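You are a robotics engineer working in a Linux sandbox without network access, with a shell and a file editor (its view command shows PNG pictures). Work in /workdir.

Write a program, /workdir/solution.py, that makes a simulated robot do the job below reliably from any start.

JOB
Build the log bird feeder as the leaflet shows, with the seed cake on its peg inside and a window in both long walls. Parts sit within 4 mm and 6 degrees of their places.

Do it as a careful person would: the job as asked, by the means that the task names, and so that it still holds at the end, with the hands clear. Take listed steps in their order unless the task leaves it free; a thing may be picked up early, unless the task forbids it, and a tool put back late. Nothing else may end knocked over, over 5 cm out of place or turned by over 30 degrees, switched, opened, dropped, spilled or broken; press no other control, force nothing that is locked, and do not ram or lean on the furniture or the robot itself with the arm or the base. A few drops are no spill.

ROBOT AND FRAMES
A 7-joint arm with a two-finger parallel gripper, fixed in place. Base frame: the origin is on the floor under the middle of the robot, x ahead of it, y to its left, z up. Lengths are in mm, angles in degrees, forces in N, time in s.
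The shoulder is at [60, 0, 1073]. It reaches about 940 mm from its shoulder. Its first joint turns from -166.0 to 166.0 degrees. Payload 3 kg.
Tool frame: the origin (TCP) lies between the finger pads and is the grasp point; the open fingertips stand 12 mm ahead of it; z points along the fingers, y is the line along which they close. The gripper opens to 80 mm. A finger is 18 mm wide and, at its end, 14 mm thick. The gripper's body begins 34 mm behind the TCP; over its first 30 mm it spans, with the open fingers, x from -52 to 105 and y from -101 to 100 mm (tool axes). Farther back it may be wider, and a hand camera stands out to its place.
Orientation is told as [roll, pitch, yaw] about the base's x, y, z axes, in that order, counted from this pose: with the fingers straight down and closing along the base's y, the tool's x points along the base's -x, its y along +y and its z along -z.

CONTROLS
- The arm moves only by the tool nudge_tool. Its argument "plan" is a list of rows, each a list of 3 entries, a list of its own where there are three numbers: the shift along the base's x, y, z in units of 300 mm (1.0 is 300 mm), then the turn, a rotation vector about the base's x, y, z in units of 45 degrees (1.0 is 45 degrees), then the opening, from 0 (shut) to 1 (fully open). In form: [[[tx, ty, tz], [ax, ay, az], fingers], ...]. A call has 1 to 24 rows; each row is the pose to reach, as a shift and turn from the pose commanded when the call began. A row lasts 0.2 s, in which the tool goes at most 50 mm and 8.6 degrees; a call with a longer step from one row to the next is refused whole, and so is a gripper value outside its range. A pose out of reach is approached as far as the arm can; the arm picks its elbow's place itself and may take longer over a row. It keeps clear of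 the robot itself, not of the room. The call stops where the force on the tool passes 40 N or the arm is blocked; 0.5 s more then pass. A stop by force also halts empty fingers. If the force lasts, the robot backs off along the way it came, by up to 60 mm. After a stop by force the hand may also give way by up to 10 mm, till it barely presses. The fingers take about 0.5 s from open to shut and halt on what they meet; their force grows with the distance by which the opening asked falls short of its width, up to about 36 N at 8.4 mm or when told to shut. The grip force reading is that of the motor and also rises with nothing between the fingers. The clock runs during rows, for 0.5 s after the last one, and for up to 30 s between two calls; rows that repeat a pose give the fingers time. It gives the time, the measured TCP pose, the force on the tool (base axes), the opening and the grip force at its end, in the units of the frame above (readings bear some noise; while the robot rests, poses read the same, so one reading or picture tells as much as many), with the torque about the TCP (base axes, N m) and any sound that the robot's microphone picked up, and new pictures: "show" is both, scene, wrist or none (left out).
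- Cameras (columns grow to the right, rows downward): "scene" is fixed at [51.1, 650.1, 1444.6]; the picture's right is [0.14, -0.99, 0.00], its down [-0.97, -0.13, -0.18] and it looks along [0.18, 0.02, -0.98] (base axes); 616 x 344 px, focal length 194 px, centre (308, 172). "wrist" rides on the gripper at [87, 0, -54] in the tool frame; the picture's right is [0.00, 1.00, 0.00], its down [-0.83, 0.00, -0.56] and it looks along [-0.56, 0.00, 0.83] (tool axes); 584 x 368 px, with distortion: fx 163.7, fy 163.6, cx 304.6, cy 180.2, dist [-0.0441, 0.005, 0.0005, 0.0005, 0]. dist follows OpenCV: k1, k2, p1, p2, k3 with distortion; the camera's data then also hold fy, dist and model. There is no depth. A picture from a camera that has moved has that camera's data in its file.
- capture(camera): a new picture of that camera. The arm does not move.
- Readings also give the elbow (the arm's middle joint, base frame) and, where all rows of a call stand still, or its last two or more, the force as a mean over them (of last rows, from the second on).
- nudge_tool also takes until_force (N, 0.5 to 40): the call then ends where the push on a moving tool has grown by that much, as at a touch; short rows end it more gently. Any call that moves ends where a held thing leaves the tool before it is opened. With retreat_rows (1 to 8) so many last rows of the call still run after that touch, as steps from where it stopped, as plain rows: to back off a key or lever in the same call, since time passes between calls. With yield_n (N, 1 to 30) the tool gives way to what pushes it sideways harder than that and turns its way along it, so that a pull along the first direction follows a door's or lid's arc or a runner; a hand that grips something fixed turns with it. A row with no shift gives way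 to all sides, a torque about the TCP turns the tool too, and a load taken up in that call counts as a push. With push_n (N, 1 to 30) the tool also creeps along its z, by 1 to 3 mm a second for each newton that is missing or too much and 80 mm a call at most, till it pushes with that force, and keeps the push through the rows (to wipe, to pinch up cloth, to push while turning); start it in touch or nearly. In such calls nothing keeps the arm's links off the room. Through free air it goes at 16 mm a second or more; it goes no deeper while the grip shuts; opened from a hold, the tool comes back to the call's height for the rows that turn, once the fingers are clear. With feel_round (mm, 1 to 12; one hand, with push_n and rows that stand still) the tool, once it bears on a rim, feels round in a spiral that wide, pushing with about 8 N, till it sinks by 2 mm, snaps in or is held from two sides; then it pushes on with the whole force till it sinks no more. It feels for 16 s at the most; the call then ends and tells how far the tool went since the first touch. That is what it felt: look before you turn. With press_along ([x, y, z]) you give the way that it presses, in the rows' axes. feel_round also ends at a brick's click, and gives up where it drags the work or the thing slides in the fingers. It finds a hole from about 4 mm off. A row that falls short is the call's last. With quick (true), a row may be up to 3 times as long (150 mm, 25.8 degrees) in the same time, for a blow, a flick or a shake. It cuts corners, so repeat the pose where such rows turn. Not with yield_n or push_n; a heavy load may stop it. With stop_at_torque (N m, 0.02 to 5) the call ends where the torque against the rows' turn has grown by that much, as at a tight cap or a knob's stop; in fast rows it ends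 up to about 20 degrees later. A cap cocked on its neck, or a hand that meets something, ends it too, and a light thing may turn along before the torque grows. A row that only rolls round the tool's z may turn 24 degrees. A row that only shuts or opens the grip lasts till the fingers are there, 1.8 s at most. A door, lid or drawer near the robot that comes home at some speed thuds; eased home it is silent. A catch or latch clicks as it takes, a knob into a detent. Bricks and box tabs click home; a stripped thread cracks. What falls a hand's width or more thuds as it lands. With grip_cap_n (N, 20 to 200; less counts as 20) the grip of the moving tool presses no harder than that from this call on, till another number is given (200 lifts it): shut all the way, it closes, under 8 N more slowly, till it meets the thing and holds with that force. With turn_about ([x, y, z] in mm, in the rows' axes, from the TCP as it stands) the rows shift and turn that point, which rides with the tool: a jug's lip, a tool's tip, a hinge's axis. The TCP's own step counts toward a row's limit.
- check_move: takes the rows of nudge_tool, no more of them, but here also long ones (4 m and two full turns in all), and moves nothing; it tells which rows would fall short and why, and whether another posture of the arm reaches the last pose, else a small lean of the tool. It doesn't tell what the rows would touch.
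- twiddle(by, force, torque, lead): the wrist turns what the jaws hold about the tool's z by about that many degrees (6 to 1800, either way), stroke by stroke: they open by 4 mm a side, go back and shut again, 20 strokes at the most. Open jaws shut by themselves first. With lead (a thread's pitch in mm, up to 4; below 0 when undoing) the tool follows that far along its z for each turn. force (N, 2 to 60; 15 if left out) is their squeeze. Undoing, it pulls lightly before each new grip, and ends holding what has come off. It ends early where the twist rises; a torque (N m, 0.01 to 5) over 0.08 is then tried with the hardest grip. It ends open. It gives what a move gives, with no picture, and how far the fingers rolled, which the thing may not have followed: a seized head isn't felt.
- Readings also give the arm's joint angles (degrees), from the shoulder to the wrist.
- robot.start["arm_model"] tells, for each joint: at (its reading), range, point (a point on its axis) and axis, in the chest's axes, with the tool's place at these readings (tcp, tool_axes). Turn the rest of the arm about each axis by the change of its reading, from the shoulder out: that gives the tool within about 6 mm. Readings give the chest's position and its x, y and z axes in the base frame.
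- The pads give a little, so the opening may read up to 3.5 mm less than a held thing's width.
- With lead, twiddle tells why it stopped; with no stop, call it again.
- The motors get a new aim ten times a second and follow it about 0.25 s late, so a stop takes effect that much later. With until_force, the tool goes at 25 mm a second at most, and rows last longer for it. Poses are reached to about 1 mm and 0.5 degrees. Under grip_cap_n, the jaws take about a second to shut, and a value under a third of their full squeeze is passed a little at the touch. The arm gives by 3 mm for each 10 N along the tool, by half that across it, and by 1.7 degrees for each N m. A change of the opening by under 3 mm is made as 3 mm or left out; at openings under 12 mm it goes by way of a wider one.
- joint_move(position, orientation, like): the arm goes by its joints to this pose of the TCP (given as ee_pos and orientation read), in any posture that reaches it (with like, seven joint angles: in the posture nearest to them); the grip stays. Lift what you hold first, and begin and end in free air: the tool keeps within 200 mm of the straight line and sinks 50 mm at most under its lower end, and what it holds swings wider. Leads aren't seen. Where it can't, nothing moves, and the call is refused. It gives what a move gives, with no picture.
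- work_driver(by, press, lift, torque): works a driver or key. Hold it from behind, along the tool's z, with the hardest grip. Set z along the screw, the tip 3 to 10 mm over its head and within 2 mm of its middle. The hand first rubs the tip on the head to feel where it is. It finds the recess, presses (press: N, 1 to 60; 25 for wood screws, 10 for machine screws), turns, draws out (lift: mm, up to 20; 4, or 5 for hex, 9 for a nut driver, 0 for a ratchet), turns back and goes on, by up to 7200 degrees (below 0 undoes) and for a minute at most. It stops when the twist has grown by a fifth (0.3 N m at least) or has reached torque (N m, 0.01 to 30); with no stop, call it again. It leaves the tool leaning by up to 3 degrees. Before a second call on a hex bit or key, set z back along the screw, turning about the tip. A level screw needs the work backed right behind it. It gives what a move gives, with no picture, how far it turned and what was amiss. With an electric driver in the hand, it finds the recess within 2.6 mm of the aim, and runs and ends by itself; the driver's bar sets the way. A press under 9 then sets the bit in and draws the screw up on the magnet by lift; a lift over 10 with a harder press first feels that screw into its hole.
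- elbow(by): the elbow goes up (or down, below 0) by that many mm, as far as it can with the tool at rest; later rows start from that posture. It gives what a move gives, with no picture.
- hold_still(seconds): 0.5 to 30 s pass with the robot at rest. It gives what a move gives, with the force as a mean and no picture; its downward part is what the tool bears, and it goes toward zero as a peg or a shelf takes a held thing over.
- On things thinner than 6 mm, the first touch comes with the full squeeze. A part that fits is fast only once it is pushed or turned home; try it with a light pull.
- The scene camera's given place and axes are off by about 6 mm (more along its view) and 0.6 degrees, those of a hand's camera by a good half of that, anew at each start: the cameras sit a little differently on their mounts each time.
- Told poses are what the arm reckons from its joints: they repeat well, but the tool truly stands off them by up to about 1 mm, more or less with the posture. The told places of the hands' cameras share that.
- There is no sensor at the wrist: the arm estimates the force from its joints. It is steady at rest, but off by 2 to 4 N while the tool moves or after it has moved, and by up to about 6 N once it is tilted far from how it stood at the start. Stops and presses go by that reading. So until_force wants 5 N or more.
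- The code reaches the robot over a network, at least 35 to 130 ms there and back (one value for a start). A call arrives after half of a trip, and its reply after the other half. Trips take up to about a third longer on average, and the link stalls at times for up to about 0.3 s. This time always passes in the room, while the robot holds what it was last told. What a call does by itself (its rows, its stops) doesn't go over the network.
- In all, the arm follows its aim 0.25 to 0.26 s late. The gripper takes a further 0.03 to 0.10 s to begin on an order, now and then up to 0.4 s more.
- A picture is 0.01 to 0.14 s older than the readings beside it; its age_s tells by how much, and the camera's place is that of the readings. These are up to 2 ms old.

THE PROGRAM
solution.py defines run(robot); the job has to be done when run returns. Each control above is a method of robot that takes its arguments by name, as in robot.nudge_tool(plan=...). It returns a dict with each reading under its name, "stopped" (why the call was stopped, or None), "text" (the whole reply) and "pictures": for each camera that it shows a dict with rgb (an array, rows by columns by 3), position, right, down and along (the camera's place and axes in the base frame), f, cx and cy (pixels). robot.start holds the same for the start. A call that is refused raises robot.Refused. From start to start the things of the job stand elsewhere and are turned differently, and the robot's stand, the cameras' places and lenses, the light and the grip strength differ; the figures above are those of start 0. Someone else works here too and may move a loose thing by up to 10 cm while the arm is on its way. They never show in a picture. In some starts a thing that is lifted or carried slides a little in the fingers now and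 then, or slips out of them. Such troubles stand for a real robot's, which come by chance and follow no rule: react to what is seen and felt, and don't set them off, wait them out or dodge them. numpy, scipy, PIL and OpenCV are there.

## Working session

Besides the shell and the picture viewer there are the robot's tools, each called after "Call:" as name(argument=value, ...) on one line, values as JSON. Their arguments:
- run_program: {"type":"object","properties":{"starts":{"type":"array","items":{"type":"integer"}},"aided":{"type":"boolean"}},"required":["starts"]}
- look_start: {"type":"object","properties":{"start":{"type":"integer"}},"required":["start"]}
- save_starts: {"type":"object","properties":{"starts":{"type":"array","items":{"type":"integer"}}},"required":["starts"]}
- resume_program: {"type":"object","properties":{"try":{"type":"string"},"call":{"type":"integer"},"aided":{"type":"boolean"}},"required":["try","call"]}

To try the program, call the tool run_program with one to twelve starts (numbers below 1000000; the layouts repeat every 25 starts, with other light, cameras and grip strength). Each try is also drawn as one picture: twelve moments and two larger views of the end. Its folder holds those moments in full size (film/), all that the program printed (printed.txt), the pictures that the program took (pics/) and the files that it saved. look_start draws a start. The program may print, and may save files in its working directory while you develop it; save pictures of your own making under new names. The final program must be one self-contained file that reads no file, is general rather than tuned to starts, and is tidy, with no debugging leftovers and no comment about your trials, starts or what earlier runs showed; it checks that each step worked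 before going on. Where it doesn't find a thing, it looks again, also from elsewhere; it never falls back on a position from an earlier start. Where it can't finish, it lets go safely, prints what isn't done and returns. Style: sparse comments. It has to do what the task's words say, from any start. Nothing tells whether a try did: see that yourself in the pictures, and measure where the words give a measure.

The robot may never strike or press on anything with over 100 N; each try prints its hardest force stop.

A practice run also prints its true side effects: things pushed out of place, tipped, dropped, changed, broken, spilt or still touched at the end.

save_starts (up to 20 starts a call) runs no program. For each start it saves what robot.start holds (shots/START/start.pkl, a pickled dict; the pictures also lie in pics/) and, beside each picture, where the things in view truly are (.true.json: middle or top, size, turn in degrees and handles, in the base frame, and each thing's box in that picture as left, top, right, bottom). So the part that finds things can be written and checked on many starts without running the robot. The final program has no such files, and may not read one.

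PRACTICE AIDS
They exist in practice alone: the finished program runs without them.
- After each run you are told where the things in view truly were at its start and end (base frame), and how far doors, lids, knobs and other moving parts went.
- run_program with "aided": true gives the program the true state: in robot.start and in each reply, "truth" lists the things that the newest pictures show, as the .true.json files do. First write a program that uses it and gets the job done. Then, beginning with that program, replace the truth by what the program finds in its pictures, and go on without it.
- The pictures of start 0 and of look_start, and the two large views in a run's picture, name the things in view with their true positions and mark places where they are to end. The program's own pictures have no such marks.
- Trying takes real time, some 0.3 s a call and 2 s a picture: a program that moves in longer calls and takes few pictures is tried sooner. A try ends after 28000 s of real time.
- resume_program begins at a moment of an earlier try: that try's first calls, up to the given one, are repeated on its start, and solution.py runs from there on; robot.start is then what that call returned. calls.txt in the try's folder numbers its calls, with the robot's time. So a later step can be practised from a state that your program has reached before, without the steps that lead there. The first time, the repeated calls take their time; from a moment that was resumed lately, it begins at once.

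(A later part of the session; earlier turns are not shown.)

```bash
cd /workdir; cat src/a_shapes.py src/b_vision.py
```

```text
"""Builds the log bird feeder in the leaflet's order, guided by the hand camera. Units: mm, degrees, N."""
import contextlib
import functools
import itertools
from collections import namedtuple

import cv2
import numpy as np
from scipy.spatial.transform import Rotation

X, Y, Z = np.eye(3)


# ---------------------------------------------------------------- poses

def shift(x=0.0, y=0.0, z=0.0):
    pose = np.eye(4)
    pose[:3, 3] = x, y, z
    return pose


def turn(axis, angle=1.0):
    pose = np.eye(4)
    pose[:3, :3] = Rotation.from_rotvec(np.asarray(axis, float) * angle, degrees=True).as_matrix()
    return pose


def inv(pose):
    out = np.eye(4)
    out[:3, :3] = pose[:3, :3].T
    out[:3, 3] = -pose[:3, 3] @ pose[:3, :3]
    return out


def apply(pose, points):
    return np.asarray(points, float) @ pose[:3, :3].T + pose[:3, 3]


def gap(start, goal):
    """Shift and rotation vector from one pose to another, in base axes."""
    rotvec = Rotation.from_matrix(goal[:3, :3] @ start[:3, :3].T).as_rotvec(degrees=True)
    return goal[:3, 3] - start[:3, 3], rotvec


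def moved(pose, step, rotvec=(0, 0, 0)):
    out = pose.copy()
    out[:3, :3] = turn(rotvec)[:3, :3] @ pose[:3, :3]
    out[:3, 3] += step
    return out


def norm(v):
    return np.linalg.norm(v, axis=-1)


def wrap(angle, period=360):
    return (angle + period / 2) % period - period / 2


def heading(v):
    return np.degrees(np.arctan2(v[1], v[0]))


# ---------------------------------------------------------------- solids, as lists of bounding planes

def plane(normal, point):
    normal = np.array(normal, float) / norm(normal)
    return [*normal, normal @ point]


def box(xs, ys, zs):
    return [side for axis, span in zip((X, Y, Z), (xs, ys, zs))
            for side in ([*-axis, -min(span)], [*axis, max(span)])]


def cone(x, y, zs, radius, top=None, sides=18, squash=1.0):
    lean, scale = 0 if top is None else (radius - top) / (zs[1] - zs[0]), np.array([1, squash, 1])
    ring = [np.array([np.cos(a), np.sin(a), 0]) for a in np.arange(sides) * 2 * np.pi / sides]
    return [[0, 0, -1, -zs[0]], [0, 0, 1, zs[1]]] + [plane(d / scale + lean * Z, d * scale * radius + (x, y, zs[0])) for d in ring]


def log_solids(length, notch, window=0, y=0.0, z=12.0, sides=(1, -1)):
    """An octagonal log with its axis at (y, z); `window` is the side that is cut out, 1 for the top."""
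    half, ys = length / 2, (y - 9, y + 9)
    bevels = [plane((0, a, b), (0, y + 4.5 * a, z + 12 * b)) for a in (1, -1) for b in (1, -1)]
    ramp = lambda d: [plane((-d * 13.4, 0, 7.2 * window), (d * 27, 0, z - 1.4 * window))]
    core = (z - 6 * window, z - 1.4 * window) if window else (z - 6 if -1 in sides else z - 1, z + 6)
    solids = [box((-half, half), ys, core)]
    for s in sides:
        zs = (z + 6 * s, z + 12 * s)
        solids += [box((d * (notch + 9.5), d * half), ys, zs) + bevels for d in (1, -1)]
        if s == window:
            solids += [box((0, d * (notch - 9.5)), ys, zs) + bevels + ramp(d) for d in (1, -1)]
            solids += [box((0, d * half), ys, (z - 1.4 * s, z + 6 * s)) + ramp(d) for d in (1, -1)]
        else:
            solids.append(box((9.5 - notch, notch - 9.5), ys, zs) + bevels)
    return solids


def feet(half, notch, width, depth):
    spans = ((-half, -notch - 9.8), (9.8 - notch, notch - 9.8), (notch + 9.8, half))
    return [box(xs, (-width, width), (0, depth)) for xs in spans]


class Shape:
    """A union of coloured convex solids, with sample points on its edges and faces."""

    def __init__(self, *groups, rings=(), spacing=3.0):
        self.solids = [np.array(s, float) for _, solids in groups for s in solids]
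        hues = [hue for hue, solids in groups for _ in solids]
        edges, faces, corners, skin = [], [], [], []
        for planes, hue in zip(self.solids, hues):
            ends = []
            for i, j, a, b in self.segments(planes):
                ends += [a, b]
                count = max(1, round(norm(b - a) / spacing))
                along = (b - a) / norm(b - a)
                points = a + np.outer((np.arange(count) + 0.5) / count, b - a)
                edges += [(p, along, planes[i, :3], planes[j, :3]) for p in points[self.creased(points, planes[i, :3], along)]]
            corners += ends
            faces += [(p, side[:3], hue) for side in planes for p in self.face_points(planes, side, np.array(ends), 7, 14)]
            skin += [self.face_points(planes, side, np.array(ends), spacing, 200) for side in planes]
        for centre, radius in rings:
            for a in np.arange(12) * np.pi / 6:
                out = np.array([np.cos(a), np.sin(a), 0])
                edges.append((centre + radius * out, np.cross(Z, out), Z, -out))
        self.points, self.along, self.left, self.right = (np.array(column) for column in zip(*edges))
        self.rounded = (self.left * self.right).sum(1) > 0.92
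        self.spots, self.normals, self.hues = (np.array(column) for column in zip(*faces))
        self.corners = np.unique(np.round(corners, 2), axis=0)
        self.skin = np.vstack(skin + [self.points, self.corners]).astype(np.float32)
        self.low, self.high = self.corners.min(0), self.corners.max(0)
        self.middle = (self.low + self.high) / 2
        self.radius = norm(self.corners - self.middle).max()

    @staticmethod
    def segments(planes):
        for i, j in itertools.combinations(range(len(planes)), 2):
            along = np.cross(planes[i, :3], planes[j, :3])
            if norm(along) < 1e-6:
                continue
            along /= norm(along)
            point = np.linalg.solve([planes[i, :3], planes[j, :3], along], [planes[i, 3], planes[j, 3], 0])
            room, rate = planes[:, 3] - planes[:, :3] @ point, planes[:, :3] @ along
            if (room[abs(rate) < 1e-9] < -1e-6).any():
                continue
            first, last = (room[rate < -1e-9] / rate[rate < -1e-9]).max(), (room[rate > 1e-9] / rate[rate > 1e-9]).min()
            if last - first > 0.4:
                yield i, j, point + first * along, point + last * along

    def creased(self, points, normal, along):
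        angles = (np.arange(48) + 0.5) * np.pi / 24
        circle = np.outer(np.cos(angles), normal) + np.outer(np.sin(angles), np.cross(along, normal))
        filled = (self.distance(points[:, None] + 0.15 * circle) < 1e-6).mean(1)
        return (abs(filled - 0.5) > 0.03) & (filled < 0.97)

    def face_points(self, planes, side, corners, spacing, most):
        corners = corners[abs(corners @ side[:3] - side[3]) < 1e-4]
        if len(corners) < 3:
            return np.zeros((0, 3))
        u = np.cross(side[:3], Y if abs(side[0]) > 0.9 else X)
        axes = np.array([u, np.cross(side[:3], u)]) / norm(u)
        flat = corners @ axes.T
        ticks = [a + (b - a) * (np.arange(n) + 0.5) / n
                 for a, b in zip(flat.min(0), flat.max(0)) for n in [int(np.clip((b - a) / spacing, 1, most))]]
        points = np.array(list(itertools.product(*ticks))) @ axes + side[:3] * side[3]
        points = points[(points @ planes[:, :3].T < planes[:, 3] + 1e-4).all(1)]
        return points[self.distance(points + 0.3 * side[:3]) > 0]

    def distance(self, points):
        """A lower bound of the distance to the shape; below zero inside it."""
        return np.min([(points @ planes[:, :3].T - planes[:, 3]).max(-1) for planes in self.solids], axis=0)

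    def hides(self, points, eye):
        hidden = np.zeros(len(points), bool)
        rays = eye - points
        rays[abs(rays) < 1e-9] = 1e-9
        a, b = (self.low - points) / rays, (self.high - points) / rays
        near = np.nonzero(np.maximum(np.minimum(a, b).max(1), 0) <= np.maximum(a, b).min(1) + 1e-6)[0]
        points, rays = points[near], rays[near] / norm(rays[near])[:, None]
        for planes in self.solids if len(near) else ():
            rate = rays @ planes[:, :3].T
            reach = (planes[:, 3] - 0.03 - points @ planes[:, :3].T) / np.where(abs(rate) < 1e-9, 1e-9, rate)
            enter, leave = np.where(rate < -1e-9, reach, -1e9).max(1), np.where(rate > -1e-9, reach, 1e9).min(1)
            hidden[near] |= (enter < leave) & (leave > 0.4)
        return hidden


# ---------------------------------------------------------------- the kit

PALE, BOARD, RUST, DARK, SEED, RED, GREEN, MAT, PAPER = range(9)
SLOPE = 24.0


def gable_solids():
    solids = feet(82.8, 58, 9, 6)
    for d in (1, -1):
        roof = [plane((d * np.tan(np.radians(SLOPE)), 0, 1), (d * 82.8, 0, 15.6))]
        solids += [box((0, d * 82.8), (-9, 9), (6, 35.6)) + roof, box((d * 7.6, d * 82.8), (-9, 9), (35.6, 60)) + roof]
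    return solids


def roof_solids():
    spans = ((-81.8, -48.35), (-39.65, 39.65), (48.35, 81.8))
    return ([box(xs, (-52.8, -20.4), (0, 6.5)) for xs in [(-81.8, 81.8)]] + [box(xs, (-20.4, -8.8), (0, 6.5)) for xs in spans]
            + [box((-81.8, 81.8), (-8.8, 52.8), (0, 6.5))])


# Each part has x along its length and its origin under its middle; the floor's is under the cake's peg.
SHAPES = {
    "floor": Shape((BOARD, [box((-90, 90), (-105, 75), (0, 14.9))]),
                   (RUST, [s for y in (44, -44) for s in log_solids(166, 58, y=y, z=16, sides=(1,))]),
                   (PALE, [cone(0, 0, (14.9, 34.5), 3.9)] + [cone(x, -88, (14.9, 26.7), 2.9) for x in (40, -40)])),
    "cake": Shape((SEED, [cone(0, 0, (0, 23.5), 24.8, sides=30)]), rings=[(z * Z, 5.3) for z in (0, 23.5)]),
    "pinched cake": Shape((SEED, [cone(0, 0, (0.3, 23.5), 24.8, sides=30, squash=0.88)]), rings=[(z * Z, 5.1) for z in (0, 23.5)]),
    "short log": Shape((PALE, log_solids(138, 44))),
    "notch-up log": Shape((RUST, log_solids(166, 58, window=1))),
    "notch-down log": Shape((RUST, log_solids(166, 58, window=-1))),
    "perch": Shape((GREEN, [s for x in (40, -40) for s in (cone(x, 0, (0, 31.8), 7.9), cone(x, 0, (31.8, 34.9), 7.9, 4.9))]
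                    + [box((-40, 40), (-4.8, 4.8), (18.6, 28.6))])),
    "gable": Shape((RUST, gable_solids()), (PALE, [cone(x, 0, (30, 47.6), 3) for x in (45, -45)])),
    "ridge": Shape((RED, feet(85.5, 44, 6.8, 7.6) + [box((-85.5, 85.5), (-6.8, 6.8), (7.6, 39.6))])),
    "roof half": Shape((DARK, roof_solids()), (PALE, [box((-81.3, 81.3), (11.3, 22.6), (6.5, 19.4))])),
    "leaflet": Shape((PAPER, [box((-210, 210), (0, 300), (5, 265))
                              + [plane((0, d * 3 ** 0.5, 1), (0, 150, 264.8)) for d in (1, -1)]]), spacing=4),
}


# ---------------------------------------------------------------- pictures

CAMERA = np.array([86.6, 0, -53.7])
TONES = np.array([[0.267, 0.267, 0.267], [1, 0, -1], [1, -1, 0]], np.float32)


def finger_solids(width, pad=0.0):
    solids = []
    for d in (1, -1):
        inner = width / 2 - pad
        outer = width / 2 + pad
        solids.append(box((-9 - pad, 9 + pad), (d * inner, d * (outer + 14.5)), (-6.5 - pad, 12 + pad)))
        solids.append(box((-10 - pad, 10 + pad), (d * (inner + 4), d * (outer + 26.5)), (-36, -5))
                      + [plane((0, d * 18, 11), (0, d * (outer + 15.5), -6))])
    return solids


class Blocker(Shape):
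    """A shape that only ever stands in the way."""

    def __init__(self, solids, low, high):
        self.solids, self.low, self.high = [np.array(s, float) for s in solids], np.array(low), np.array(high)


class View:
    """A picture of the hand camera; `mount` holds the shared correction of the camera's place."""

    def __init__(self, picture, tool, width, mount):
        self.lens, self.mount = {k: v for k, v in picture.items() if k != "rgb"}, mount
        axes = np.array([picture[k] for k in ("right", "down", "along")]).T
        self.told = shift(*picture["position"])
        self.told[:3, :3] = Rotation.from_matrix(axes).as_matrix()
        self.tool = moved(tool, self.told[:3, 3] - apply(tool, CAMERA))
        self.image = cv2.GaussianBlur(picture["rgb"].astype(np.int16) * 64, (0, 0), 0.6)
        self.hand = Blocker(finger_solids(width, 1.5) + [box((-24, 24), (-110, 110), (-100, -33))],
                            (-25, -110, -100), (25, 110, 15))

    @property
    def pose(self):
        return self.told @ self.mount

    @property
    def eye(self):
        return self.pose[:3, 3]

    def project(self, points):
        p = self.lens
        local = apply(inv(self.pose), points)
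        depth = np.maximum(local[..., 2], 1e-3)
        x, y = np.clip(local[..., 0] / depth, -3, 3), np.clip(local[..., 1] / depth, -3, 3)
        k1, k2, p1, p2, k3 = p.get("dist", np.zeros(5))
        r2 = x * x + y * y
        scale = 1 + r2 * (k1 + r2 * (k2 + r2 * k3))
        return np.stack([(x * scale + 2 * p1 * x * y + p2 * (r2 + 2 * x * x)) * p["f"] + p["cx"],
                         (y * scale + p1 * (r2 + 2 * y * y) + 2 * p2 * x * y) * p.get("fy", p["f"]) + p["cy"]], -1)

    def framed(self, pixels, border=5):
        rows, columns = self.image.shape[:2]
        x, y = pixels[..., 0], pixels[..., 1]
        return (x > border) & (y > border) & (x < columns - 1 - border) & (y < rows - 1 - border)

    def sees(self, points, bodies=()):
        """Which points lie in the picture, hidden neither by the hand nor by the bodies."""
        seen = np.nonzero(self.framed(self.project(points)))[0]
        for shape, pose in [(self.hand, self.tool)] + [(b.shape, b.pose) for b in bodies]:
            back = inv(pose)
            seen = seen[~shape.hides(apply(back, points[seen]), apply(back, self.eye))]
        return seen

    def colours(self, pixels, how=cv2.INTER_LINEAR):
        return cv2.remap(self.image, pixels.astype(np.float32), None, how) / np.float32(64)

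    def overlook(self, points):
        """The colours at a grid of points, and how steeply they are seen; 0 where they aren't."""
        pixels, rays = self.project(points), self.eye - points
        fingertips = self.project(apply(self.tool, (11, 0, 14)))[1] - 4
        steepness = rays[..., 2] / np.sqrt(np.einsum("...a,...a", rays, rays))
        return self.colours(pixels), np.float32(steepness * (self.framed(pixels, 2) & (pixels[..., 1] < fingertips)))

    def edge_strength(self, pixels, normals, reach):
        """The picture's gradient across each edge point, in half pixels out to `reach`."""
        steps = np.arange(-np.ceil(reach) - 1, np.ceil(reach) + 1.1, 0.5)
        line = pixels[:, None] + steps[:, None] * normals[:, None]
        side = 0.8 * normals[:, None, ::-1] * (1, -1)
        profile = sum(self.colours(line + d * side, cv2.INTER_CUBIC) for d in (1, -1)) @ TONES.T / 2
        return steps[1:-1], norm(profile[:, 2:] - profile[:, :-2])

    def find_edges(self, pixels, normals, reach):
        steps, strength = self.edge_strength(pixels, normals, reach)
        inner = strength[:, 1:-1]
        peaks = np.where((inner >= strength[:, :-2]) & (inner > strength[:, 2:]), inner, 0)
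        best = (np.sqrt(peaks) * np.exp(-(steps[1:-1] / reach) ** 2)).argmax(1)
        rows = np.arange(len(best))
        a, b, c = (strength[rows, best + k] for k in range(3))
< truncated lines 323-407 >
... 7 + 3 * len(parts)
        lhs, rhs = np.eye(size) * 0.01, np.zeros(size)
        prior = np.array([0.3, 0.3, 0.3, 20, 20, 20])
        lhs[:6, :6] += np.diag(prior)
        rhs[:6] -= prior * np.concatenate(gap(np.eye(4), mount))
        for k, view, chosen in seen:
            if len(chosen):
                points, rates, error, weight = edge_terms(parts[k], view, chosen, reach)
                camera = -twist_rates(points, rates, view.eye) @ np.kron(np.eye(2), view.pose[:3, :3])
                jacobian = np.hstack([camera, twist_rates(points, rates, parts[k].middle)[:, [2, 0, 1, 5]]])
                index = np.r_[:7, 7 + 3 * k:10 + 3 * k]
                lhs[np.ix_(index, index)] += jacobian.T @ (jacobian * weight[:, None])
                rhs[index] += jacobian.T @ (weight * error)
        step = np.linalg.solve(lhs, rhs)
        mount[:] = mount @ shift(*step[:3]) @ turn(step[3:6])
        table += step[6]
        for part, (dx, dy, yaw) in zip(parts, step[7:].reshape(-1, 3)):
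            middle = part.middle
            part.pose = shift(*middle + (dx, dy, step[6])) @ turn(Z, yaw) @ shift(*-middle) @ part.pose
    return table


# ---------------------------------------------------------------- finding parts

# Hue and its tolerance, then the ranges of saturation and of brightness, all relative to the table's mat.
HUES = {PALE: (57, 9, (0.33, 1.2), (-0.5, 1)), BOARD: (56, 9, (0.36, 1.2), (-0.6, 0.6)), RUST: (42, 9, (0.42, 1.6), (-1.6, 0.35)),
        DARK: (42, 20, (0.15, 0.5), (-1.5, -0.1)), SEED: (66, 10, (0.22, 0.8), (-0.3, 1)), RED: (4, 18, (0.5, 3), (-2.5, 0)),
        GREEN: (130, 35, (0.25, 2), (-2, 0.2)), MAT: (0, 1e4, (-1, 0.03), (-1, 1)), PAPER: (50, 25, (0.14, 0.3), (0, 1))}
CELL = 3.0


def tint(rgb, mat):
    logs = np.log(np.maximum(rgb, 4) / mat).astype(np.float32)
    red, blue = logs[..., 0] - logs[..., 1], logs[..., 2] - logs[..., 1]
    return np.degrees(np.arctan2(-blue, red)), np.hypot(red, blue), logs[..., 1]


def likeness(tints, hue):
    angle, saturation, brightness = tints
    centre, spread, (dull, vivid), (dim, bright) = HUES[hue]
    outside = (np.maximum(np.maximum(dull - saturation, saturation - vivid), 0) / 0.07) ** 2
    outside += (np.maximum(np.maximum(dim - brightness, brightness - bright), 0) / 0.2) ** 2
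    return np.exp(-outside - (wrap(angle - centre) / spread) ** 4 / 2)


def resting(kind, roll):
    """The part's pose when it lies at the origin, rolled about its length."""
    pose = turn(X, roll)
    corners = apply(pose, SHAPES[kind].corners)
    middle = apply(pose, SHAPES[kind].middle)
    return shift(-middle[0], -middle[1], -corners[:, 2].min()) @ pose


def grid(low, high, height, cell):
    x, y = np.meshgrid(*(np.arange(a, b, cell) for a, b in zip(low, high)))
    return np.dstack([x, y, np.full(x.shape, height)])


class Mosaic:
    """The table from above, put together from the views that look at each spot most steeply."""

    def __init__(self, views, low, high, height, cell=CELL):
        self.low, self.cell, self.points = np.array(low, float), cell, grid(low, high, height, cell)
        self.rgb, self.steepness = np.zeros(self.points.shape, np.float32), np.zeros(self.points.shape[:2], np.float32)
        total = self.steepness + np.float32(1e-20)
        for view in views:
            rows, columns = self.cells(view.eye + np.outer((-1.7, 1.7), X + Y) * (view.eye[2] - height))
            window = np.s_[rows[0]:rows[1] + 1, columns[0]:columns[1] + 1]
            rgb, steepness = view.overlook(self.points[window])
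            weight = steepness ** 14
            self.rgb[window] += rgb * weight[..., None]
            total[window] += weight
            self.steepness[window] = np.maximum(self.steepness[window], steepness)
        self.rgb /= total[..., None]

    def covered(self, parts, margin):
        """The cells within `margin` of the parts' outlines."""
        mask = np.zeros(self.rgb.shape[:2], np.uint8)
        for part in parts:
            corners = (apply(part.pose, part.shape.corners)[:, :2] - self.low) / self.cell
            cv2.fillConvexPoly(mask, cv2.convexHull(np.round(corners * 16).astype(np.int32)), 1, shift=4)
        return cv2.distanceTransform(1 - mask, cv2.DIST_L2, 5) <= margin / self.cell

    def cells(self, points):
        index = np.round((np.asarray(points)[..., :2] - self.low) / self.cell).astype(int)
        return np.clip(index[..., 1], 0, len(self.rgb) - 1), np.clip(index[..., 0], 0, self.rgb.shape[1] - 1)


def footprint_kernels(shape, pose):
    """For each colour of the part's top, a kernel that rewards it inside and punishes it around."""
    half = int(shape.radius / CELL) + 5
    top = np.full((2 * half + 1,) * 2, -1)
    spots = apply(pose, shape.spots)
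    upward = np.nonzero(shape.normals @ pose[2, :3] > 0.3)[0]
    for k in upward[np.argsort(spots[upward, 2])]:
        column, row = np.round(spots[k, :2] / CELL).astype(int) + half
        top[row - 1:row + 2, column - 1:column + 2] = shape.hues[k]
    outline = cv2.convexHull(np.round((apply(pose, shape.corners)[:, :2] / CELL + half) * 16).astype(np.int32))
    body = cv2.fillConvexPoly(np.zeros(top.shape, np.uint8), outline, 1, shift=4)
    ring = (cv2.dilate(body, np.ones((7, 7))) - cv2.dilate(body, np.ones((3, 3)))).astype(np.float32)
    ring[:, ~body.any(0)] *= body.sum(1).max() / body.sum(0).max() / 2 + 0.5
    kernels = {hue: ((top == hue) & (body > 0)).astype(np.float32) for hue in set(top[body > 0]) - {-1}}
    kernels = {hue: k for hue, k in kernels.items() if k.sum() > 0.08 * body.sum()}
    main = max(kernels, key=lambda hue: kernels[hue].sum())
    kernels = {hue: k / k.sum() / len(kernels) for hue, k in kernels.items()}
    kernels[main] -= 0.7 * ring / ring.sum()
    return kernels


def best_matches(mosaic, maps, kernels, yaws, count, apart, least=0.3):
    best, best_yaw = np.full(mosaic.rgb.shape[:2], -1, np.float32), np.zeros(mosaic.rgb.shape[:2])
    for yaw in yaws:
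        score = 0
        for hue, kernel in kernels.items():
            spin = cv2.getRotationMatrix2D((len(kernel) // 2,) * 2, -float(yaw), 1)
            score = score + cv2.filter2D(maps[hue], -1, cv2.warpAffine(kernel, spin, kernel.shape), borderType=cv2.BORDER_CONSTANT)
        best_yaw[score > best] = yaw
        best = np.maximum(best, score)
    for _ in range(count):
        cell = np.unravel_index(best.argmax(), best.shape)
        if best[cell] < least:
            return
        yield mosaic.points[cell][:2], best_yaw[cell]
        offset = (mosaic.points - mosaic.points[cell]) @ turn(Z, best_yaw[cell])[:3, :3]
        best[(abs(offset[..., 0]) < apart[0]) & (abs(offset[..., 1]) < apart[1])] = -1


def evidence(part, views, others, mat):
    """From 0 to 1: the share of edges found in the least supported direction, times the share of right colour."""
    found, expected, colour = np.zeros((3, 3)), np.eye(3) * 1e-3, []
    for view in views:
        chosen = visible_edges(part, view, others)
        if len(chosen) < 10:
            continue
        points, pixels, normals, rates = edge_geometry(part, view, chosen)
        error, strength = view.find_edges(pixels, normals, 2)
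        jacobian = twist_rates(points, rates, part.middle)[:, [0, 1, 5 if part.kind != "cake" else 2]]
        jacobian /= np.median(norm(rates))
        expected += jacobian.T @ jacobian
        found += jacobian.T @ (jacobian * (np.clip(strength / 4 - 0.5, 0, 1) * np.exp(-(error / 0.9) ** 2))[:, None])
        spots = apply(part.pose, part.shape.spots)
        towards = view.eye - spots
        facing = np.nonzero((part.shape.normals @ part.pose[:3, :3].T * towards).sum(1) > 0.4 * norm(towards))[0]
        facing = facing[view.sees(spots[facing], [part] + part.near(others))]
        if len(facing):
            tints = tint(view.colours(view.project(spots[facing])[None])[0], mat)
            colour += [likeness(tints, hue)[part.shape.hues[facing] == hue] for hue in set(part.shape.hues[facing])]
    if not colour:
        return 0.0
    shares = np.linalg.eigvals(np.linalg.solve(expected, found)).real
    return float((shares.min() + shares.mean()) / 2 * np.concatenate(colour).mean())


def nearest_views(views, point, count):
    views = [v for v in views if len(v.sees(point + 20 * np.array([X, -X, Y, -Y]))) > 2]
    return sorted(views, key=lambda v: norm(v.eye - point))[:count]


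def overlap(a, b):
    return bool(a.near([b], 0)) and (b.shape.distance(apply(inv(b.pose) @ a.pose, a.shape.spots)) < 1.5).mean() > 0.08


def settle(part, views, others, mat, coarse=4):
    """Fits a part that lies on the table to the nearest views and scores it."""
    close = nearest_views(views, part.middle, 3)
    scale = max([1] + [300 / norm(v.eye - part.middle) for v in close])
    fit([part], close, others, (coarse * scale, 0.75 * coarse * scale, 3, 2, 1.5))
    part.score = evidence(part, close, others, mat)
    return part


def guesses(family, spot, yaw, table):
    for kind, roll in family:
        for flip in (0, 180) if kind in ("floor", "roof half") or roll == 90 else (0,):
            yield Part(kind, shift(spot[0], spot[1], table) @ turn(Z, yaw + flip) @ resting(kind, roll))


def identify(part, family, views, others, table, mat):
    """The member of the family that fits best where this part lies."""
    tried = [settle(p, views, others, mat, 3) for p in guesses(family, part.middle, heading(part.pose[:, 0]), table)]
    return max(tried, key=lambda p: p.score)


def detect(family, count, views, low, high, table, mat, known=(), least=0.2):
    """Finds up to `count` parts on the table; a family lists look-alikes as (kind, roll)."""
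    found = []
    for kind, roll in family:
        shape, rest = SHAPES[kind], resting(kind, roll)
        extent = np.ptp(apply(rest, shape.corners), axis=0)
        mosaic = Mosaic(views, low, high, table + (10 if kind == "roof half" else min(0.7 * extent[2], 24)))
        kernels, tints, unclaimed = footprint_kernels(shape, rest), tint(mosaic.rgb, mat), ~mosaic.covered(known, 3)
        maps = {hue: likeness(tints, hue) * unclaimed for hue in kernels}
        yaws = [0] if (kind, roll) == ("cake", 0) else np.arange(0, 360 if kind in ("floor", "roof half") or roll == 90 else 180, 4)
        for spot, yaw in best_matches(mosaic, maps, kernels, yaws, 2 * count + 2, extent * (0.5, 0.8, 0)):
            found += [settle(p, views, known, mat) for p in guesses([(kind, roll)], spot, yaw, table)]
    chosen = []
    for part in sorted(found, key=lambda p: -p.score):
        if part.score > least / 2 and not any(overlap(part, p) or overlap(p, part) for p in chosen + list(known)):
            chosen.append(part)
    for k, part in enumerate(chosen):
        chosen[k] = identify(part, family, views, chosen[:k] + chosen[k + 1:] + list(known), table, mat)
    return sorted((p for p in chosen if p.score > least), key=lambda p: -p.score)[:count]


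def find_leaflet(views, low, high, table, mat, facing):
    """The leaflet stands like a tent; it is found by its lower edge on the mat."""
    mosaic = Mosaic(views, low, high, table + 5)
    maps = {hue: likeness(tint(mosaic.rgb, mat), hue) for hue in (PAPER, MAT)}
    x, y = np.meshgrid(*[np.arange(-80, 81) * CELL] * 2)
    sheet = (abs(x) < 210) & (y > 0) & (y < 40)
    around = (abs(x) < 235) & (y > -20) & (y < 40) & ~sheet
    sheet, around = np.float32(sheet / sheet.sum()), np.float32(around / around.sum())
    kernels = {PAPER: sheet - around, MAT: around - sheet}
    for spot, yaw in best_matches(mosaic, maps, kernels, facing - 90 + np.arange(-60, 61, 2), 1, (0, 0), 0.9):
        leaflet = Part("leaflet", shift(*spot, table) @ turn(Z, yaw))
        fit([leaflet], sorted(views, key=lambda v: norm(v.eye - leaflet.pose[:3, 3]))[:5], reaches=(6, 4, 3, 2))
        return leaflet
    return None


class Ground:
    """The extent of the mat, and points that outline unknown things on it."""

    def __init__(self, views, low, high, table, mat, known):
        self.mosaic = Mosaic(views, low, high, table, 6.0)
        claimed = np.any([self.mosaic.covered([p], np.clip(0.6 * p.shape.high[2], 12, 30)) for p in known], axis=0)
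        bare = (likeness(tint(self.mosaic.rgb, mat), MAT) > 0.5) & (self.mosaic.steepness > 0.6)
        _, labels = cv2.connectedComponents(cv2.erode(np.uint8(bare), np.ones((3, 3))))
        beside = labels[self.mosaic.covered(known[:1], 60) & (labels > 0)]
        outline = cv2.convexHull(cv2.findNonZero(np.uint8(labels == np.bincount(beside, minlength=2).argmax())))
        self.mat = cv2.fillConvexPoly(np.zeros_like(labels, np.uint8), outline, 1) > 0
        heights, misfits = np.r_[8:80:8, 80:280:20], []
        solid = unknown = self.mat & ~claimed
        for height in heights:
            rgb, steepness = map(np.array, zip(*(view.overlook(np.resize(self.mosaic.points[solid] + height * Z, (solid.sum() // 500 + 1, 500, 3)))
                                                 for view in views)))
            rgb, seen = rgb.reshape(len(views), -1, 3)[:, :solid.sum()], steepness.reshape(len(views), -1)[:, :solid.sum()] > 0.45
            colours, spread, filled = np.log(rgb + 10), np.full(solid.shape, 0.4), solid.copy()
            colours -= (colours * seen[..., None]).sum(0) / (seen.sum(0)[..., None] + 1e-6)
            spread[solid] = np.minimum(((norm(colours) * seen).sum(0) + 0.05) / np.maximum(seen.sum(0) - 1, 0.1), 0.4)
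            filled[solid] = ~((likeness(tint(rgb, mat), MAT) > 0.5) & seen).any(0)
            solid, unknown = filled, filled if height == heights[0] else unknown
            misfits.append(np.where(solid, cv2.blur(spread * unknown, (7, 7)), np.inf))
        tops = cv2.dilate(np.float32(heights[np.argmin(misfits, axis=0)] * unknown), np.ones((3, 3)))
        self.clutter = self.mosaic.points[unknown] + np.outer(tops[unknown] + 8, Z)

    def holds(self, points):
        return self.mat[self.mosaic.cells(points)].all(-1)


def table_height(views, low, high):
    """The height at which the views agree best on the wooden things."""
    def agreement(height):
        rgb, steepness = map(np.array, zip(*(view.overlook(grid(low, high, height, 8.0)) for view in views)))
        seen = steepness > 0.6
        warm = np.clip((rgb[..., 0] - rgb[..., 2]) / (rgb[..., 0] + 20) - 0.2, 0, 0.2) * seen
        pairs = warm.sum(0) ** 2 - (warm ** 2).sum(0)
        return pairs.sum() / (((warm ** 2).sum(0) * (seen.sum(0) - 1)).sum() + 1e-6)

    rough = max(np.arange(560, views[0].eye[2] - 150, 20), key=agreement)
    return max(rough + np.arange(-16, 17, 4), key=agreement) - 12


def mat_colour(mosaic):
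    """The colour of the plain surface around the wooden things."""
    rgb = mosaic.rgb
    warmth = (rgb[..., 0] - rgb[..., 2]) / (rgb[..., 0] + 20)
    around = cv2.blur((warmth > 0.3).astype(np.float32), (int(120 / mosaic.cell),) * 2) > 0.15
    plain = rgb[around & (abs(warmth) < 0.12) & (mosaic.steepness > 0.6)]
    return np.median(plain[plain[:, 1] > np.percentile(plain[:, 1], 30)], axis=0)
```

```bash
cd /workdir; sed -n 90,186p src/b_vision.py
```

```text
    def find_edges(self, pixels, normals, reach):
        steps, strength = self.edge_strength(pixels, normals, reach)
        inner = strength[:, 1:-1]
        peaks = np.where((inner >= strength[:, :-2]) & (inner > strength[:, 2:]), inner, 0)
        best = (np.sqrt(peaks) * np.exp(-(steps[1:-1] / reach) ** 2)).argmax(1)
        rows = np.arange(len(best))
        a, b, c = (strength[rows, best + k] for k in range(3))
        return steps[best + 1] + 0.5 * np.clip(0.5 * (a - c) / np.minimum(a - 2 * b + c, -1e-6), -1, 1), peaks[rows, best]


class Part:
    def __init__(self, kind, pose):
        self.kind, self.pose, self.score = kind, pose, 0.0
        self.step = self.slot = None

    @property
    def shape(self):
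        return SHAPES[self.kind]

    @property
    def middle(self):
        return apply(self.pose, self.shape.middle)

    @property
    def skin(self):
        return apply(self.pose, self.shape.skin)

    def near(self, others, margin=60):
        return [o for o in others if o is not self and norm(o.middle - self.middle) < o.shape.radius + self.shape.radius + margin]


def visible_edges(part, view, others):
    shape = part.shape
    towards = apply(inv(part.pose), view.eye) - shape.points
    outline = ((shape.left * towards).sum(1) > 0) != ((shape.right * towards).sum(1) > 0)
    chosen = np.nonzero(outline | ~shape.rounded)[0]
    return chosen[view.sees(apply(part.pose, shape.points[chosen]), [part] + part.near(others))]


def edge_geometry(part, view, chosen):
    """Edge points, their pixels and normals in the picture, and pixels moved per mm along each base axis."""
    points = apply(part.pose, part.shape.points[chosen])
    pixels = view.project(points)
    rates = (view.project(points[:, None] + 0.05 * np.eye(3)) - pixels[:, None]) / 0.05
    along = np.einsum("na,nab->nb", part.shape.along[chosen] @ part.pose[:3, :3].T, rates)
    normals = along[:, ::-1] * (-1, 1) / (norm(along)[:, None] + 1e-9)
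    return points, pixels, normals, np.einsum("nab,nb->na", rates, normals)


def edge_terms(part, view, chosen, reach):
    points, pixels, normals, rates = edge_geometry(part, view, chosen)
    error, strength = view.find_edges(pixels, normals, reach)
    weight = np.minimum(strength / 14, 1) ** 2 * np.maximum(1 - (error / reach) ** 2, 0) ** 2 / (1 + (error / (0.35 * reach)) ** 2)
    return points, rates, error, weight


def twist_rates(points, rates, centre):
    return np.hstack([rates, np.radians(np.cross(points - centre, rates))])


FLAT = np.array([20, 20, 1e-3, 1e-3, 1e-3, 20])


def fit(parts, views, others=(), reaches=(4, 3, 2, 1.5), slack=FLAT, axes=np.eye(3)):
    """Moves the parts as one onto their edges in the pictures; `slack` is their freedom along and about `axes`."""
    basis = np.kron(np.eye(2), axes)
    stiffness = basis @ np.diag(1 / np.asarray(slack, float) ** 2) @ basis.T
    total = np.zeros(6)
    for i, reach in enumerate(reaches):
        if i == 0 or reach >= 3 and len(parts) == 1 or i == len(reaches) - 2:
            seen = [(part, view, visible_edges(part, view, [*parts, *others])) for part in parts for view in views]
        lhs, rhs, middle = stiffness.copy(), -stiffness @ total, parts[0].middle
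        for part, view, chosen in seen:
            if len(chosen):
                points, rates, error, weight = edge_terms(part, view, chosen, reach)
                jacobian = twist_rates(points, rates, middle)
                lhs += jacobian.T @ (jacobian * weight[:, None])
                rhs += jacobian.T @ (weight * error)
        step = np.linalg.solve(lhs, rhs)
        total += step
        for part in parts:
            part.pose = shift(*middle + step[:3]) @ turn(step[3:]) @ shift(*-middle) @ part.pose


def calibrate(parts, views, table, reaches):
    """Fits the camera's mount, the table's height and the parts lying on it together; returns that height."""
    mount = views[0].mount
    for i, reach in enumerate(reaches):
        if i % 2 == 0:
            seen = [(k, view, visible_edges(part, view, parts)) for k, part in enumerate(parts) for view in views
                    if norm(part.middle - view.eye) < 2.2 * (view.eye[2] - table)]
        size = 7 + 3 * len(parts)
        lhs, rhs = np.eye(size) * 0.01, np.zeros(size)
        prior = np.array([0.3, 0.3, 0.3, 20, 20, 20])
        lhs[:6, :6] += np.diag(prior)
        rhs[:6] -= prior * np.concatenate(gap(np.eye(4), mount))
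        for k, view, chosen in seen:
```

```bash
cd /workdir; cat src/c_plan.py src/d_arm.py
```

```text
# ---------------------------------------------------------------- the leaflet's steps

def roof_slot(side, raised=0):
    """A roof half on its pegs; with its eave raised by some degrees it rests on its upper edge."""
    return turn(Z, side) @ shift(45 + raised / 8, 0, 113.6 + 0.73 * raised) @ turn(Z, -90) @ turn(X, raised - SLOPE) @ shift(0, 14.6, -3.25)


def across(height):
    return [shift(x, 0, height) @ turn(Z, 90) for x in (58, -58)]


def lengthwise(height):
    return [shift(0, y, height) for y in (44, -44)]


# Each step has a kind, its places on the floor and the step that it rests on.
STEPS = [("cake", [shift(0, 0, 15)], None), ("short log", across(16.2), None), ("notch-up log", lengthwise(28.5), 1),
         ("short log", across(40.7), 2), ("notch-down log", lengthwise(53), 3), ("short log", across(65.2), 4),
         ("perch", [shift(0, -88, 15)], None), ("gable", lengthwise(77.5), 5), ("ridge", [shift(0, 0, 106) @ turn(Z, 90)], 7),
         ("roof half", [roof_slot(0), roof_slot(180)], 7)]

# Where each kind is pinched (y, width), how far from its middle it rests, and how deep it is lowered into its seat.
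Build = namedtuple("Build", "y width span depth")
BUILD = {"cake": Build(0, 49.6, 0, 20), "short log": Build(0, 18, 44, 6), "notch-up log": Build(0, 18, 58, 6),
         "notch-down log": Build(0, 18, 58, 6), "perch": Build(0, 9.6, 40, 12), "gable": Build(0, 18, 58, 6),
         "ridge": Build(0, 13.6, 44, 21), "roof half": Build(17, 11.3, 44, 22)}


def variants(kind):
    """The ways to bring a part into its slot, as poses in the slot's frame with their costs."""
    if kind == "roof half":
        return [(inv(roof_slot(0)) @ roof_slot(0, raised), raised / 2) for raised in (0, 6, 12)]
    return [(turn(Z, angle), 0) for angle in range(0, 360, 15 if kind == "cake" else 180)]


# ---------------------------------------------------------------- planning

SHOULDER = np.array([60, 0, 1073])
DOWN = turn(Y, 180)
FINGER = Shape((0, finger_solids(0)[:2])).skin
BODY = Shape((0, [box((-32, 32), (-102, 102), (-100, -34)) + [plane((d * 12, 0, 10), (d * 22, 0, -34)) for d in (1, -1)],
                  box((-53, 0), (-40, 40), (-100, -58)), box((0, 80), (-16, 16), (-100, -58)),
                  box((68, 116), (-18, 18), (-95, -42))]), spacing=6).skin
WRIST = Shape((0, [cone(0, 0, (-260, -100), 60, sides=8)]), spacing=30).skin
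SET_ASIDE = 15.0
Grasp = namedtuple("Grasp", "cost part tool opening")


def hand_points(opening):
    finger = FINGER + opening / 2 * Y
    return np.vstack([BODY[BODY[:, 2] > -90], WRIST, finger, finger * (1, -1, 1)]).astype(np.float32)


def twist(poses):
    """The hand's yaw against the line from the shoulder, in the range that the wrist turns through."""
    return wrap(heading(-poses[..., :2, 0].T) - heading((poses[..., :3, 3] - SHOULDER).T) - 45) + 45


def strain(poses):
    """How awkward each tool pose is for the arm; infinite where it is out of reach."""
    axis = poses[:, :3, 2]
    back = SHOULDER - (poses[:, :3, 3] - 207 * axis)
    along = (back * axis).sum(1)
    stretch, wrung = np.hypot(along, norm(back - along[:, None] * axis) - 88), abs(twist(poses) - 45)
    cost = np.maximum(abs(stretch - 460) - 220, 0) / 10 + np.maximum(wrung - 100, 0) / 25
    return np.where((stretch > 190) & (stretch < 710) & (wrung < 157) & (axis[:, 2] < -0.6), cost, np.inf)


class Relief:
    """The heights of everything on the table around a spot."""

    def __init__(self, clouds, table, centre, extent=300, cell=1.0):
        self.low, self.cell, self.widened = np.float32(centre[:2] - extent), cell, {}
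        self.heights = np.full((int(2 * extent / cell),) * 2, table, np.float32)
        points = np.vstack(clouds)
        points = points[(abs(points[:, :2] - centre[:2]) < extent - cell).all(1)]
        np.maximum.at(self.heights, self.index(points), np.float32(points[:, 2]))

    def index(self, points):
        cells = np.clip((points[..., :2] - self.low) / self.cell, 0, len(self.heights) - 1).astype(np.int32)
        return cells[..., 0], cells[..., 1]

    def room(self, poses, points, margin):
        """How far the points, carried by each pose, stay above the things widened by the margin."""
        if margin not in self.widened:
            x, y = np.meshgrid(*[np.arange(-(margin // self.cell), margin // self.cell + 1) * self.cell] * 2)
            self.widened[margin] = cv2.dilate(self.heights, np.uint8(np.hypot(x, y) <= margin))
        poses = np.float32(poses)
        world = np.float32(points) @ poses[:, :3, :3].transpose(0, 2, 1) + poses[:, None, :3, 3]
        return (world[..., 2] - self.widened[margin][self.index(world)]).min(1)

    def crowding(self, poses, opening, least=1.5):
        """A cost for how near the hand comes to things; infinite where it would touch."""
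        cost, points = strain(poses), hand_points(opening)
        for margin, price in ((least, np.inf), (3, 3), (6, 1)):
            open_ = np.nonzero(np.isfinite(cost))[0]
            cost[open_[self.room(poses[open_], points, margin) < margin - 0.1]] += price
        return cost


@functools.cache
def grips(kind):
    """Tool poses in the part's frame, cheapest first, with costs, openings and whether they do for building."""
    shape, build = SHAPES[kind], BUILD[kind]
    reach = shape.high[0] - 8 if build.span else 0
    pad = np.array(list(itertools.product(np.linspace(-7.5, 7.5, 6), [0], np.linspace(-4.5, 10.5, 6))))
    options = []
    for x, z, pitch in itertools.product(np.arange(-(reach // 9), reach // 9 + 1) * 9, np.arange(14, shape.high[2] + 9, 3),
                                         (0, 10, -10, 20, -20, 30, -30, 40, -40)):
        pose = shift(x, build.y, z) @ turn(Y, pitch) @ DOWN
        touching = (shape.distance(apply(pose, pad) + (build.width / 2 - 1) * Y) < 0).mean()
        for roll in (0, 8, -8, 15, -15, 22, -22) if touching > 0.24 else ():
            steady = roll == 0 and abs(pitch) <= 20 and abs(x) <= 0.66 * build.span
            cost = 4 * (1 - touching) + 25 * max(0.38 - touching, 0) + (x / 35) ** 2 + (pitch / 14) ** 2 + abs(roll) / 2
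            tilted = pose @ turn(X, roll)
            poses = [spin @ tilted for spin, _ in variants(kind)] if kind == "cake" else [tilted, tilted @ turn(Z, 180)]
            options += [(cost, option, build.width + 6 + 0.6 * abs(roll), steady) for option in poses]
    return [np.array(column) for column in zip(*sorted(options, key=lambda option: option[0]))]


class Scene:
    """What is known of the table: the house so far (its floor first), the loose parts and what else is in the way."""

    def __init__(self, table, floor, loose, fixtures, ground):
        self.table, self.house, self.loose, self.fixtures, self.ground = table, [floor], loose, fixtures, ground
        self.failed = []

    @property
    def floor(self):
        return self.house[0]

    def relief(self, parts, centre, **size):
        return Relief([p.skin for p in parts + self.fixtures] + [self.ground.clutter], self.table, centre, **size)

    def others(self, part):
        return [p for p in self.house + self.loose if p is not part]

    def planned(self, first, last):
        return [Part(kind, self.floor.pose @ slot) for kind, slots, _ in STEPS[first:last] for slot in slots]

    def doubt(self, poses):
        """A cost for tool poses like those that the hand has failed at."""
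        return sum(6.0 * (norm(poses[:, :3, 3] - pose[:3, 3]) < 20) * ((poses[:, :3, :3] * pose[:3, :3]).sum((1, 2)) > 2.992)
                   for pose in self.failed)

    def seat_costs(self, site, kind, slots, tools):
        """The cost of building with each grasp, by slot and variant."""
        cost = lambda poses: site.crowding(poses, BUILD[kind].width + 3, 1) + self.doubt(poses)
        return np.array([[price + cost(self.floor.pose @ slot @ variant @ tools) for variant, price in variants(kind)] for slot in slots])

    def grasp(self, part, obstacles, slots=()):
        """The best grasp of the part; one that doesn't let it be built into a slot costs SET_ASIDE more."""
        costs, poses, openings, steady = grips(part.kind)
        around, itself = self.relief(obstacles, part.middle), Relief([part.skin], self.table, part.middle, 200)
        site = self.relief(obstacles, self.floor.middle) if slots else None
        costs = costs + SET_ASIDE * ~steady + 1e3 * np.isinf(strain(part.pose @ poses)) + self.doubt(part.pose @ poses)
        order = np.argsort(costs, kind="stable")
        best = Grasp(np.inf, part, None, None)
        for chunk in np.array_split(order, len(order) // 60 + 1):
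            if costs[chunk[0]] >= min(best.cost, 1e3):
                break
            for opening in np.unique(openings[chunk]):
                chosen = chunk[openings[chunk] == opening]
                chosen = chosen[itself.room(part.pose @ poses[chosen], hand_points(opening), 1.5) > 1]
                total = costs[chosen] + around.crowding(part.pose @ poses[chosen], opening)
                if site:
                    fit_for = np.nonzero(steady[chosen] & (total < best.cost))[0]
                    total[fit_for] += self.seat_costs(site, part.kind, slots, poses[chosen[fit_for]]).min((0, 1)).clip(max=SET_ASIDE)
                if len(total) and total.min() < best.cost:
                    best = Grasp(total.min(), part, poses[chosen[total.argmin()]], opening)
        for wider in (8, 8) if best.tool is not None else ():
            if around.room(part.pose @ best.tool[None], hand_points(best.opening + wider), 3)[0] > 1:
                best = best._replace(opening=best.opening + wider)
        return best

    def seat_for(self, part, held, slots):
        """The index of the slot, and the variant, that suit this hold; None if there is no such."""
        tool = inv(held)
        if abs(tool[0, 3]) > 0.66 * BUILD[part.kind].span + 8 or tool[2, 2] > -0.88:
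            return None
        costs = self.seat_costs(self.relief(self.others(part), self.floor.middle), part.kind, slots, tool[None])[..., 0]
        slot, variant = np.unravel_index(costs.argmin(), costs.shape)
        return (slot, variants(part.kind)[variant][0]) if costs.min() < SET_ASIDE else None

    def next_grasp(self, part, slots=(), avoid=()):
        """A grasp of the part or, if it is hemmed in, of a loose part that has to go first."""
        direct = self.grasp(part, self.others(part), slots)
        if direct.tool is not None or len(avoid) > 1:
            return direct
        neighbours = [p for p in part.near(self.loose) if p not in avoid]
        groups = [[p] for p in neighbours] + [list(pair) for pair in itertools.combinations(neighbours, 2)]
        if np.isfinite(self.grasp(part, self.house).cost):
            for group in sorted(groups, key=lambda g: sum(norm(p.middle - part.middle) for p in g))[:12]:
                if np.isfinite(self.grasp(part, [p for p in self.others(part) if p not in group]).cost):
                    first = self.next_grasp(group[0], (), avoid + (part,))
                    if first.tool is not None:
                        return first._replace(cost=first.cost + 2 * SET_ASIDE)
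        return direct

    def endangered(self, step, spared):
        """A loose part that the hand could hardly get at once this step is built."""
        coming = self.planned(step, step + 1)
        for part in self.floor.near(self.loose, 60):
            if part is not spared:
                later = [p for p in part.near(self.loose) if turn_of(p.kind, step) >= turn_of(part.kind, step) and p is not spared]
                if self.grasp(part, self.house + coming + later).cost > self.grasp(part, self.house + later).cost + 8:
                    return part
        return None

    def free_spot(self, part, held, step):
        """A pose on the bare mat where the held part can be put down, and picked up well when its turn comes."""
        centre = self.floor.middle
        now = self.relief(self.others(part), centre, extent=800, cell=4.0)
        later = self.relief(self.others(part) + self.planned(step, turn_of(part.kind, step, last=True) + 1), centre, extent=800, cell=4.0)
        places = self.ground.mosaic.points[::2, ::2][self.ground.mat[::2, ::2]]
        places = places[abs(norm(places[:, :2] - SHOULDER[:2]) - 560) < 200]
        upright = shift(*-part.shape.middle[:2])
        poses = np.tile([turn(Z, yaw) @ upright for yaw in range(0, 360, 15)], (len(places), 1, 1))
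        poses[:, :3, 3] += np.repeat(places, 24, axis=0)
        costs = norm(poses[:, :2, 3] - part.pose[:2, 3]) / 60 + abs(wrap(heading(poses[:, :2, 0].T) - heading(part.pose[:, 0]))) / 90
        costs += strain(poses @ inv(held)) + self.doubt(poses @ inv(held))
        outline = part.shape.skin[::len(part.shape.skin) // 60] * (1, 1, 0) + Z
        usual = grips(part.kind)[1][grips(part.kind)[3]][:4]
        for margin in (32, 24, 12):
            for chunk in np.array_split(poses[np.argsort(costs)[:np.isfinite(costs).sum()]], 200):
                chunk = chunk[self.ground.holds(outline @ chunk[:, :3, :3].transpose(0, 2, 1) + chunk[:, None, :3, 3])]
                chunk = chunk[later.room(chunk, outline, margin) > 0]
                chunk = chunk[now.room(chunk @ inv(held), hand_points(BUILD[part.kind].width + 8), 8) > 0]
                easy = [(strain(chunk @ grip) < 2) & (later.room(chunk @ grip, hand_points(BUILD[part.kind].width + 10), 12) > 1)
                        for grip in usual]
                for pose in chunk[np.any(easy, axis=0)]:
                    return pose
        return None


def turn_of(kind, step, last=False):
    """The next step, or the last, that takes a part of this kind."""
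    return ([k for k in range(step, len(STEPS)) if STEPS[k][0] == kind] or [step])[-last]


# ---------------------------------------------------------------- the arm

OVERVIEW = SHOULDER[2] - 8


def polar(pose):
    roll, pitch, _ = Rotation.from_matrix((pose @ DOWN)[:3, :3]).as_euler("xyz", degrees=True)
    offset = pose[:3, 3] - SHOULDER
    return np.array([norm(offset[:2]), heading(offset), pose[2, 3], twist(pose), pitch, roll])


def from_polar(radius, azimuth, height, yaw=0, pitch=0, roll=0):
    return (shift(*SHOULDER[:2], height) @ turn(Z, azimuth) @ shift(radius)
            @ turn(Z, yaw) @ turn(Y, pitch) @ turn(X, roll) @ DOWN)


def arc(start, goal, pull=0):
    """Poses a row apart on a way round the shoulder, pulled towards it in the middle."""
    a, b = polar(start), polar(goal)

    def poses(count):
        steps = [a + (b - a) * t - (pull * np.sin(np.pi * t), 0, 0, 0, 0, 0) for t in np.linspace(0, 1, count + 1)]
        return np.array([from_polar(max(step[0], min(a[0], b[0], 360)), *step[1:]) for step in steps])

    return poses(int(10.5 * max(rows_between(*pair) for pair in itertools.pairwise(poses(10)))) + 1)


def rows_between(start, goal, pace=45):
    step, rotvec = gap(start, goal)
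    return max(norm(step) / pace, norm(rotvec) / 8)


def upright_posture(pose):
    """Roughly the joint angles that reach the pose with the elbow on top."""
    radius, azimuth, height, yaw = polar(pose)[:4]
    upper, fore, wrist = 326.6, 392.8, np.array([radius - 88, height + 207 - SHOULDER[2]])
    angle = lambda a, b, opposite: np.degrees(np.arccos(np.clip((a * a + b * b - opposite ** 2) / (2 * a * b), -1, 1)))
    lean, bend = 75.4 - heading(wrist) - angle(upper, norm(wrist), fore), 206.8 - angle(upper, fore, norm(wrist))
    return [float(a) for a in (azimuth, lean, 0, bend, 0, 180 - lean - bend, -yaw)]


class Arm:
    """Keeps track of the commanded pose; poses are those that the hand camera's place implies."""

    def __init__(self, robot):
        self.robot, self.mount, self.offset, self.opening = robot, np.eye(4), np.zeros(3), 80.0
        self.read(robot.start)
        self.aim = self.pose.copy()

    def read(self, reply):
        roll, pitch, yaw = reply["orientation"]
        self.pose = shift(*self.offset + reply["ee_pos"]) @ turn(Z, yaw) @ turn(Y, pitch) @ turn(X, roll) @ DOWN
        self.width, self.squeeze = reply["width"], reply["finger_force"]
        self.stopped, self.swivel = reply["stopped"], abs(reply["joint angles"][2])

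    def run(self, poses, **options):
        """One call through these poses; False if it was stopped or fell short."""
        plan = [[(step / 300).tolist(), (rotvec / 45).tolist(), self.opening / 80]
                for step, rotvec in (gap(self.aim, pose) for pose in poses)]
        self.read(self.robot.nudge_tool(plan=plan, **options))
        line, swing = gap(self.aim, poses[-1])
        miss, tilt = gap(poses[-1], self.pose)
        arrived = not self.stopped and norm(miss) < 5 and norm(tilt) < 3
        if self.stopped and "until_force" in options and norm(line) > 0.5:
            share = np.clip(1 + miss @ line / (line @ line), 0, 1)
            self.aim = moved(self.aim, share * line, share * swing)
        else:
            self.aim = poses[-1] if arrived else self.pose.copy()
        return arrived

    def move(self, *goals, pace=45.0, **options):
        poses = []
        for start, goal in zip((self.aim,) + goals, goals):
            step, rotvec = gap(start, goal)
            count = int(rows_between(start, goal, pace)) + 1
            poses += [moved(start, step * k / count, rotvec * k / count) for k in range(1, count + 1)]
        return all(self.run(poses[k:k + 24], **options) for k in range(0, len(poses), 24))

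    def rise(self, height, **options):
        return self.move(moved(self.aim, height * Z), **options)

    def straighten(self):
        """Brings the elbow back on top, high over the table."""
        self.rise(OVERVIEW - self.aim[2, 3])
        angles = Rotation.from_matrix((self.aim @ DOWN)[:3, :3]).as_euler("xyz", degrees=True)
        with contextlib.suppress(self.robot.Refused):
            self.read(self.robot.joint_move(position=(self.aim[:3, 3] - self.offset).tolist(), orientation=angles.tolist(),
                                            like=upright_posture(self.aim)))
            self.aim = self.pose.copy()

    def grip(self, opening):
        self.opening = min(opening, 80.0)
        if not self.run([self.aim] * 3):
            self.run([self.aim] * 2)

    def look(self):
        view = View(self.robot.capture(camera="wrist")["pictures"]["wrist"], self.pose, self.width, self.mount)
        change = view.tool[:3, 3] - self.pose[:3, 3]
        self.offset, self.aim, self.pose = self.offset + change, moved(self.aim, change), view.tool
        return view
```

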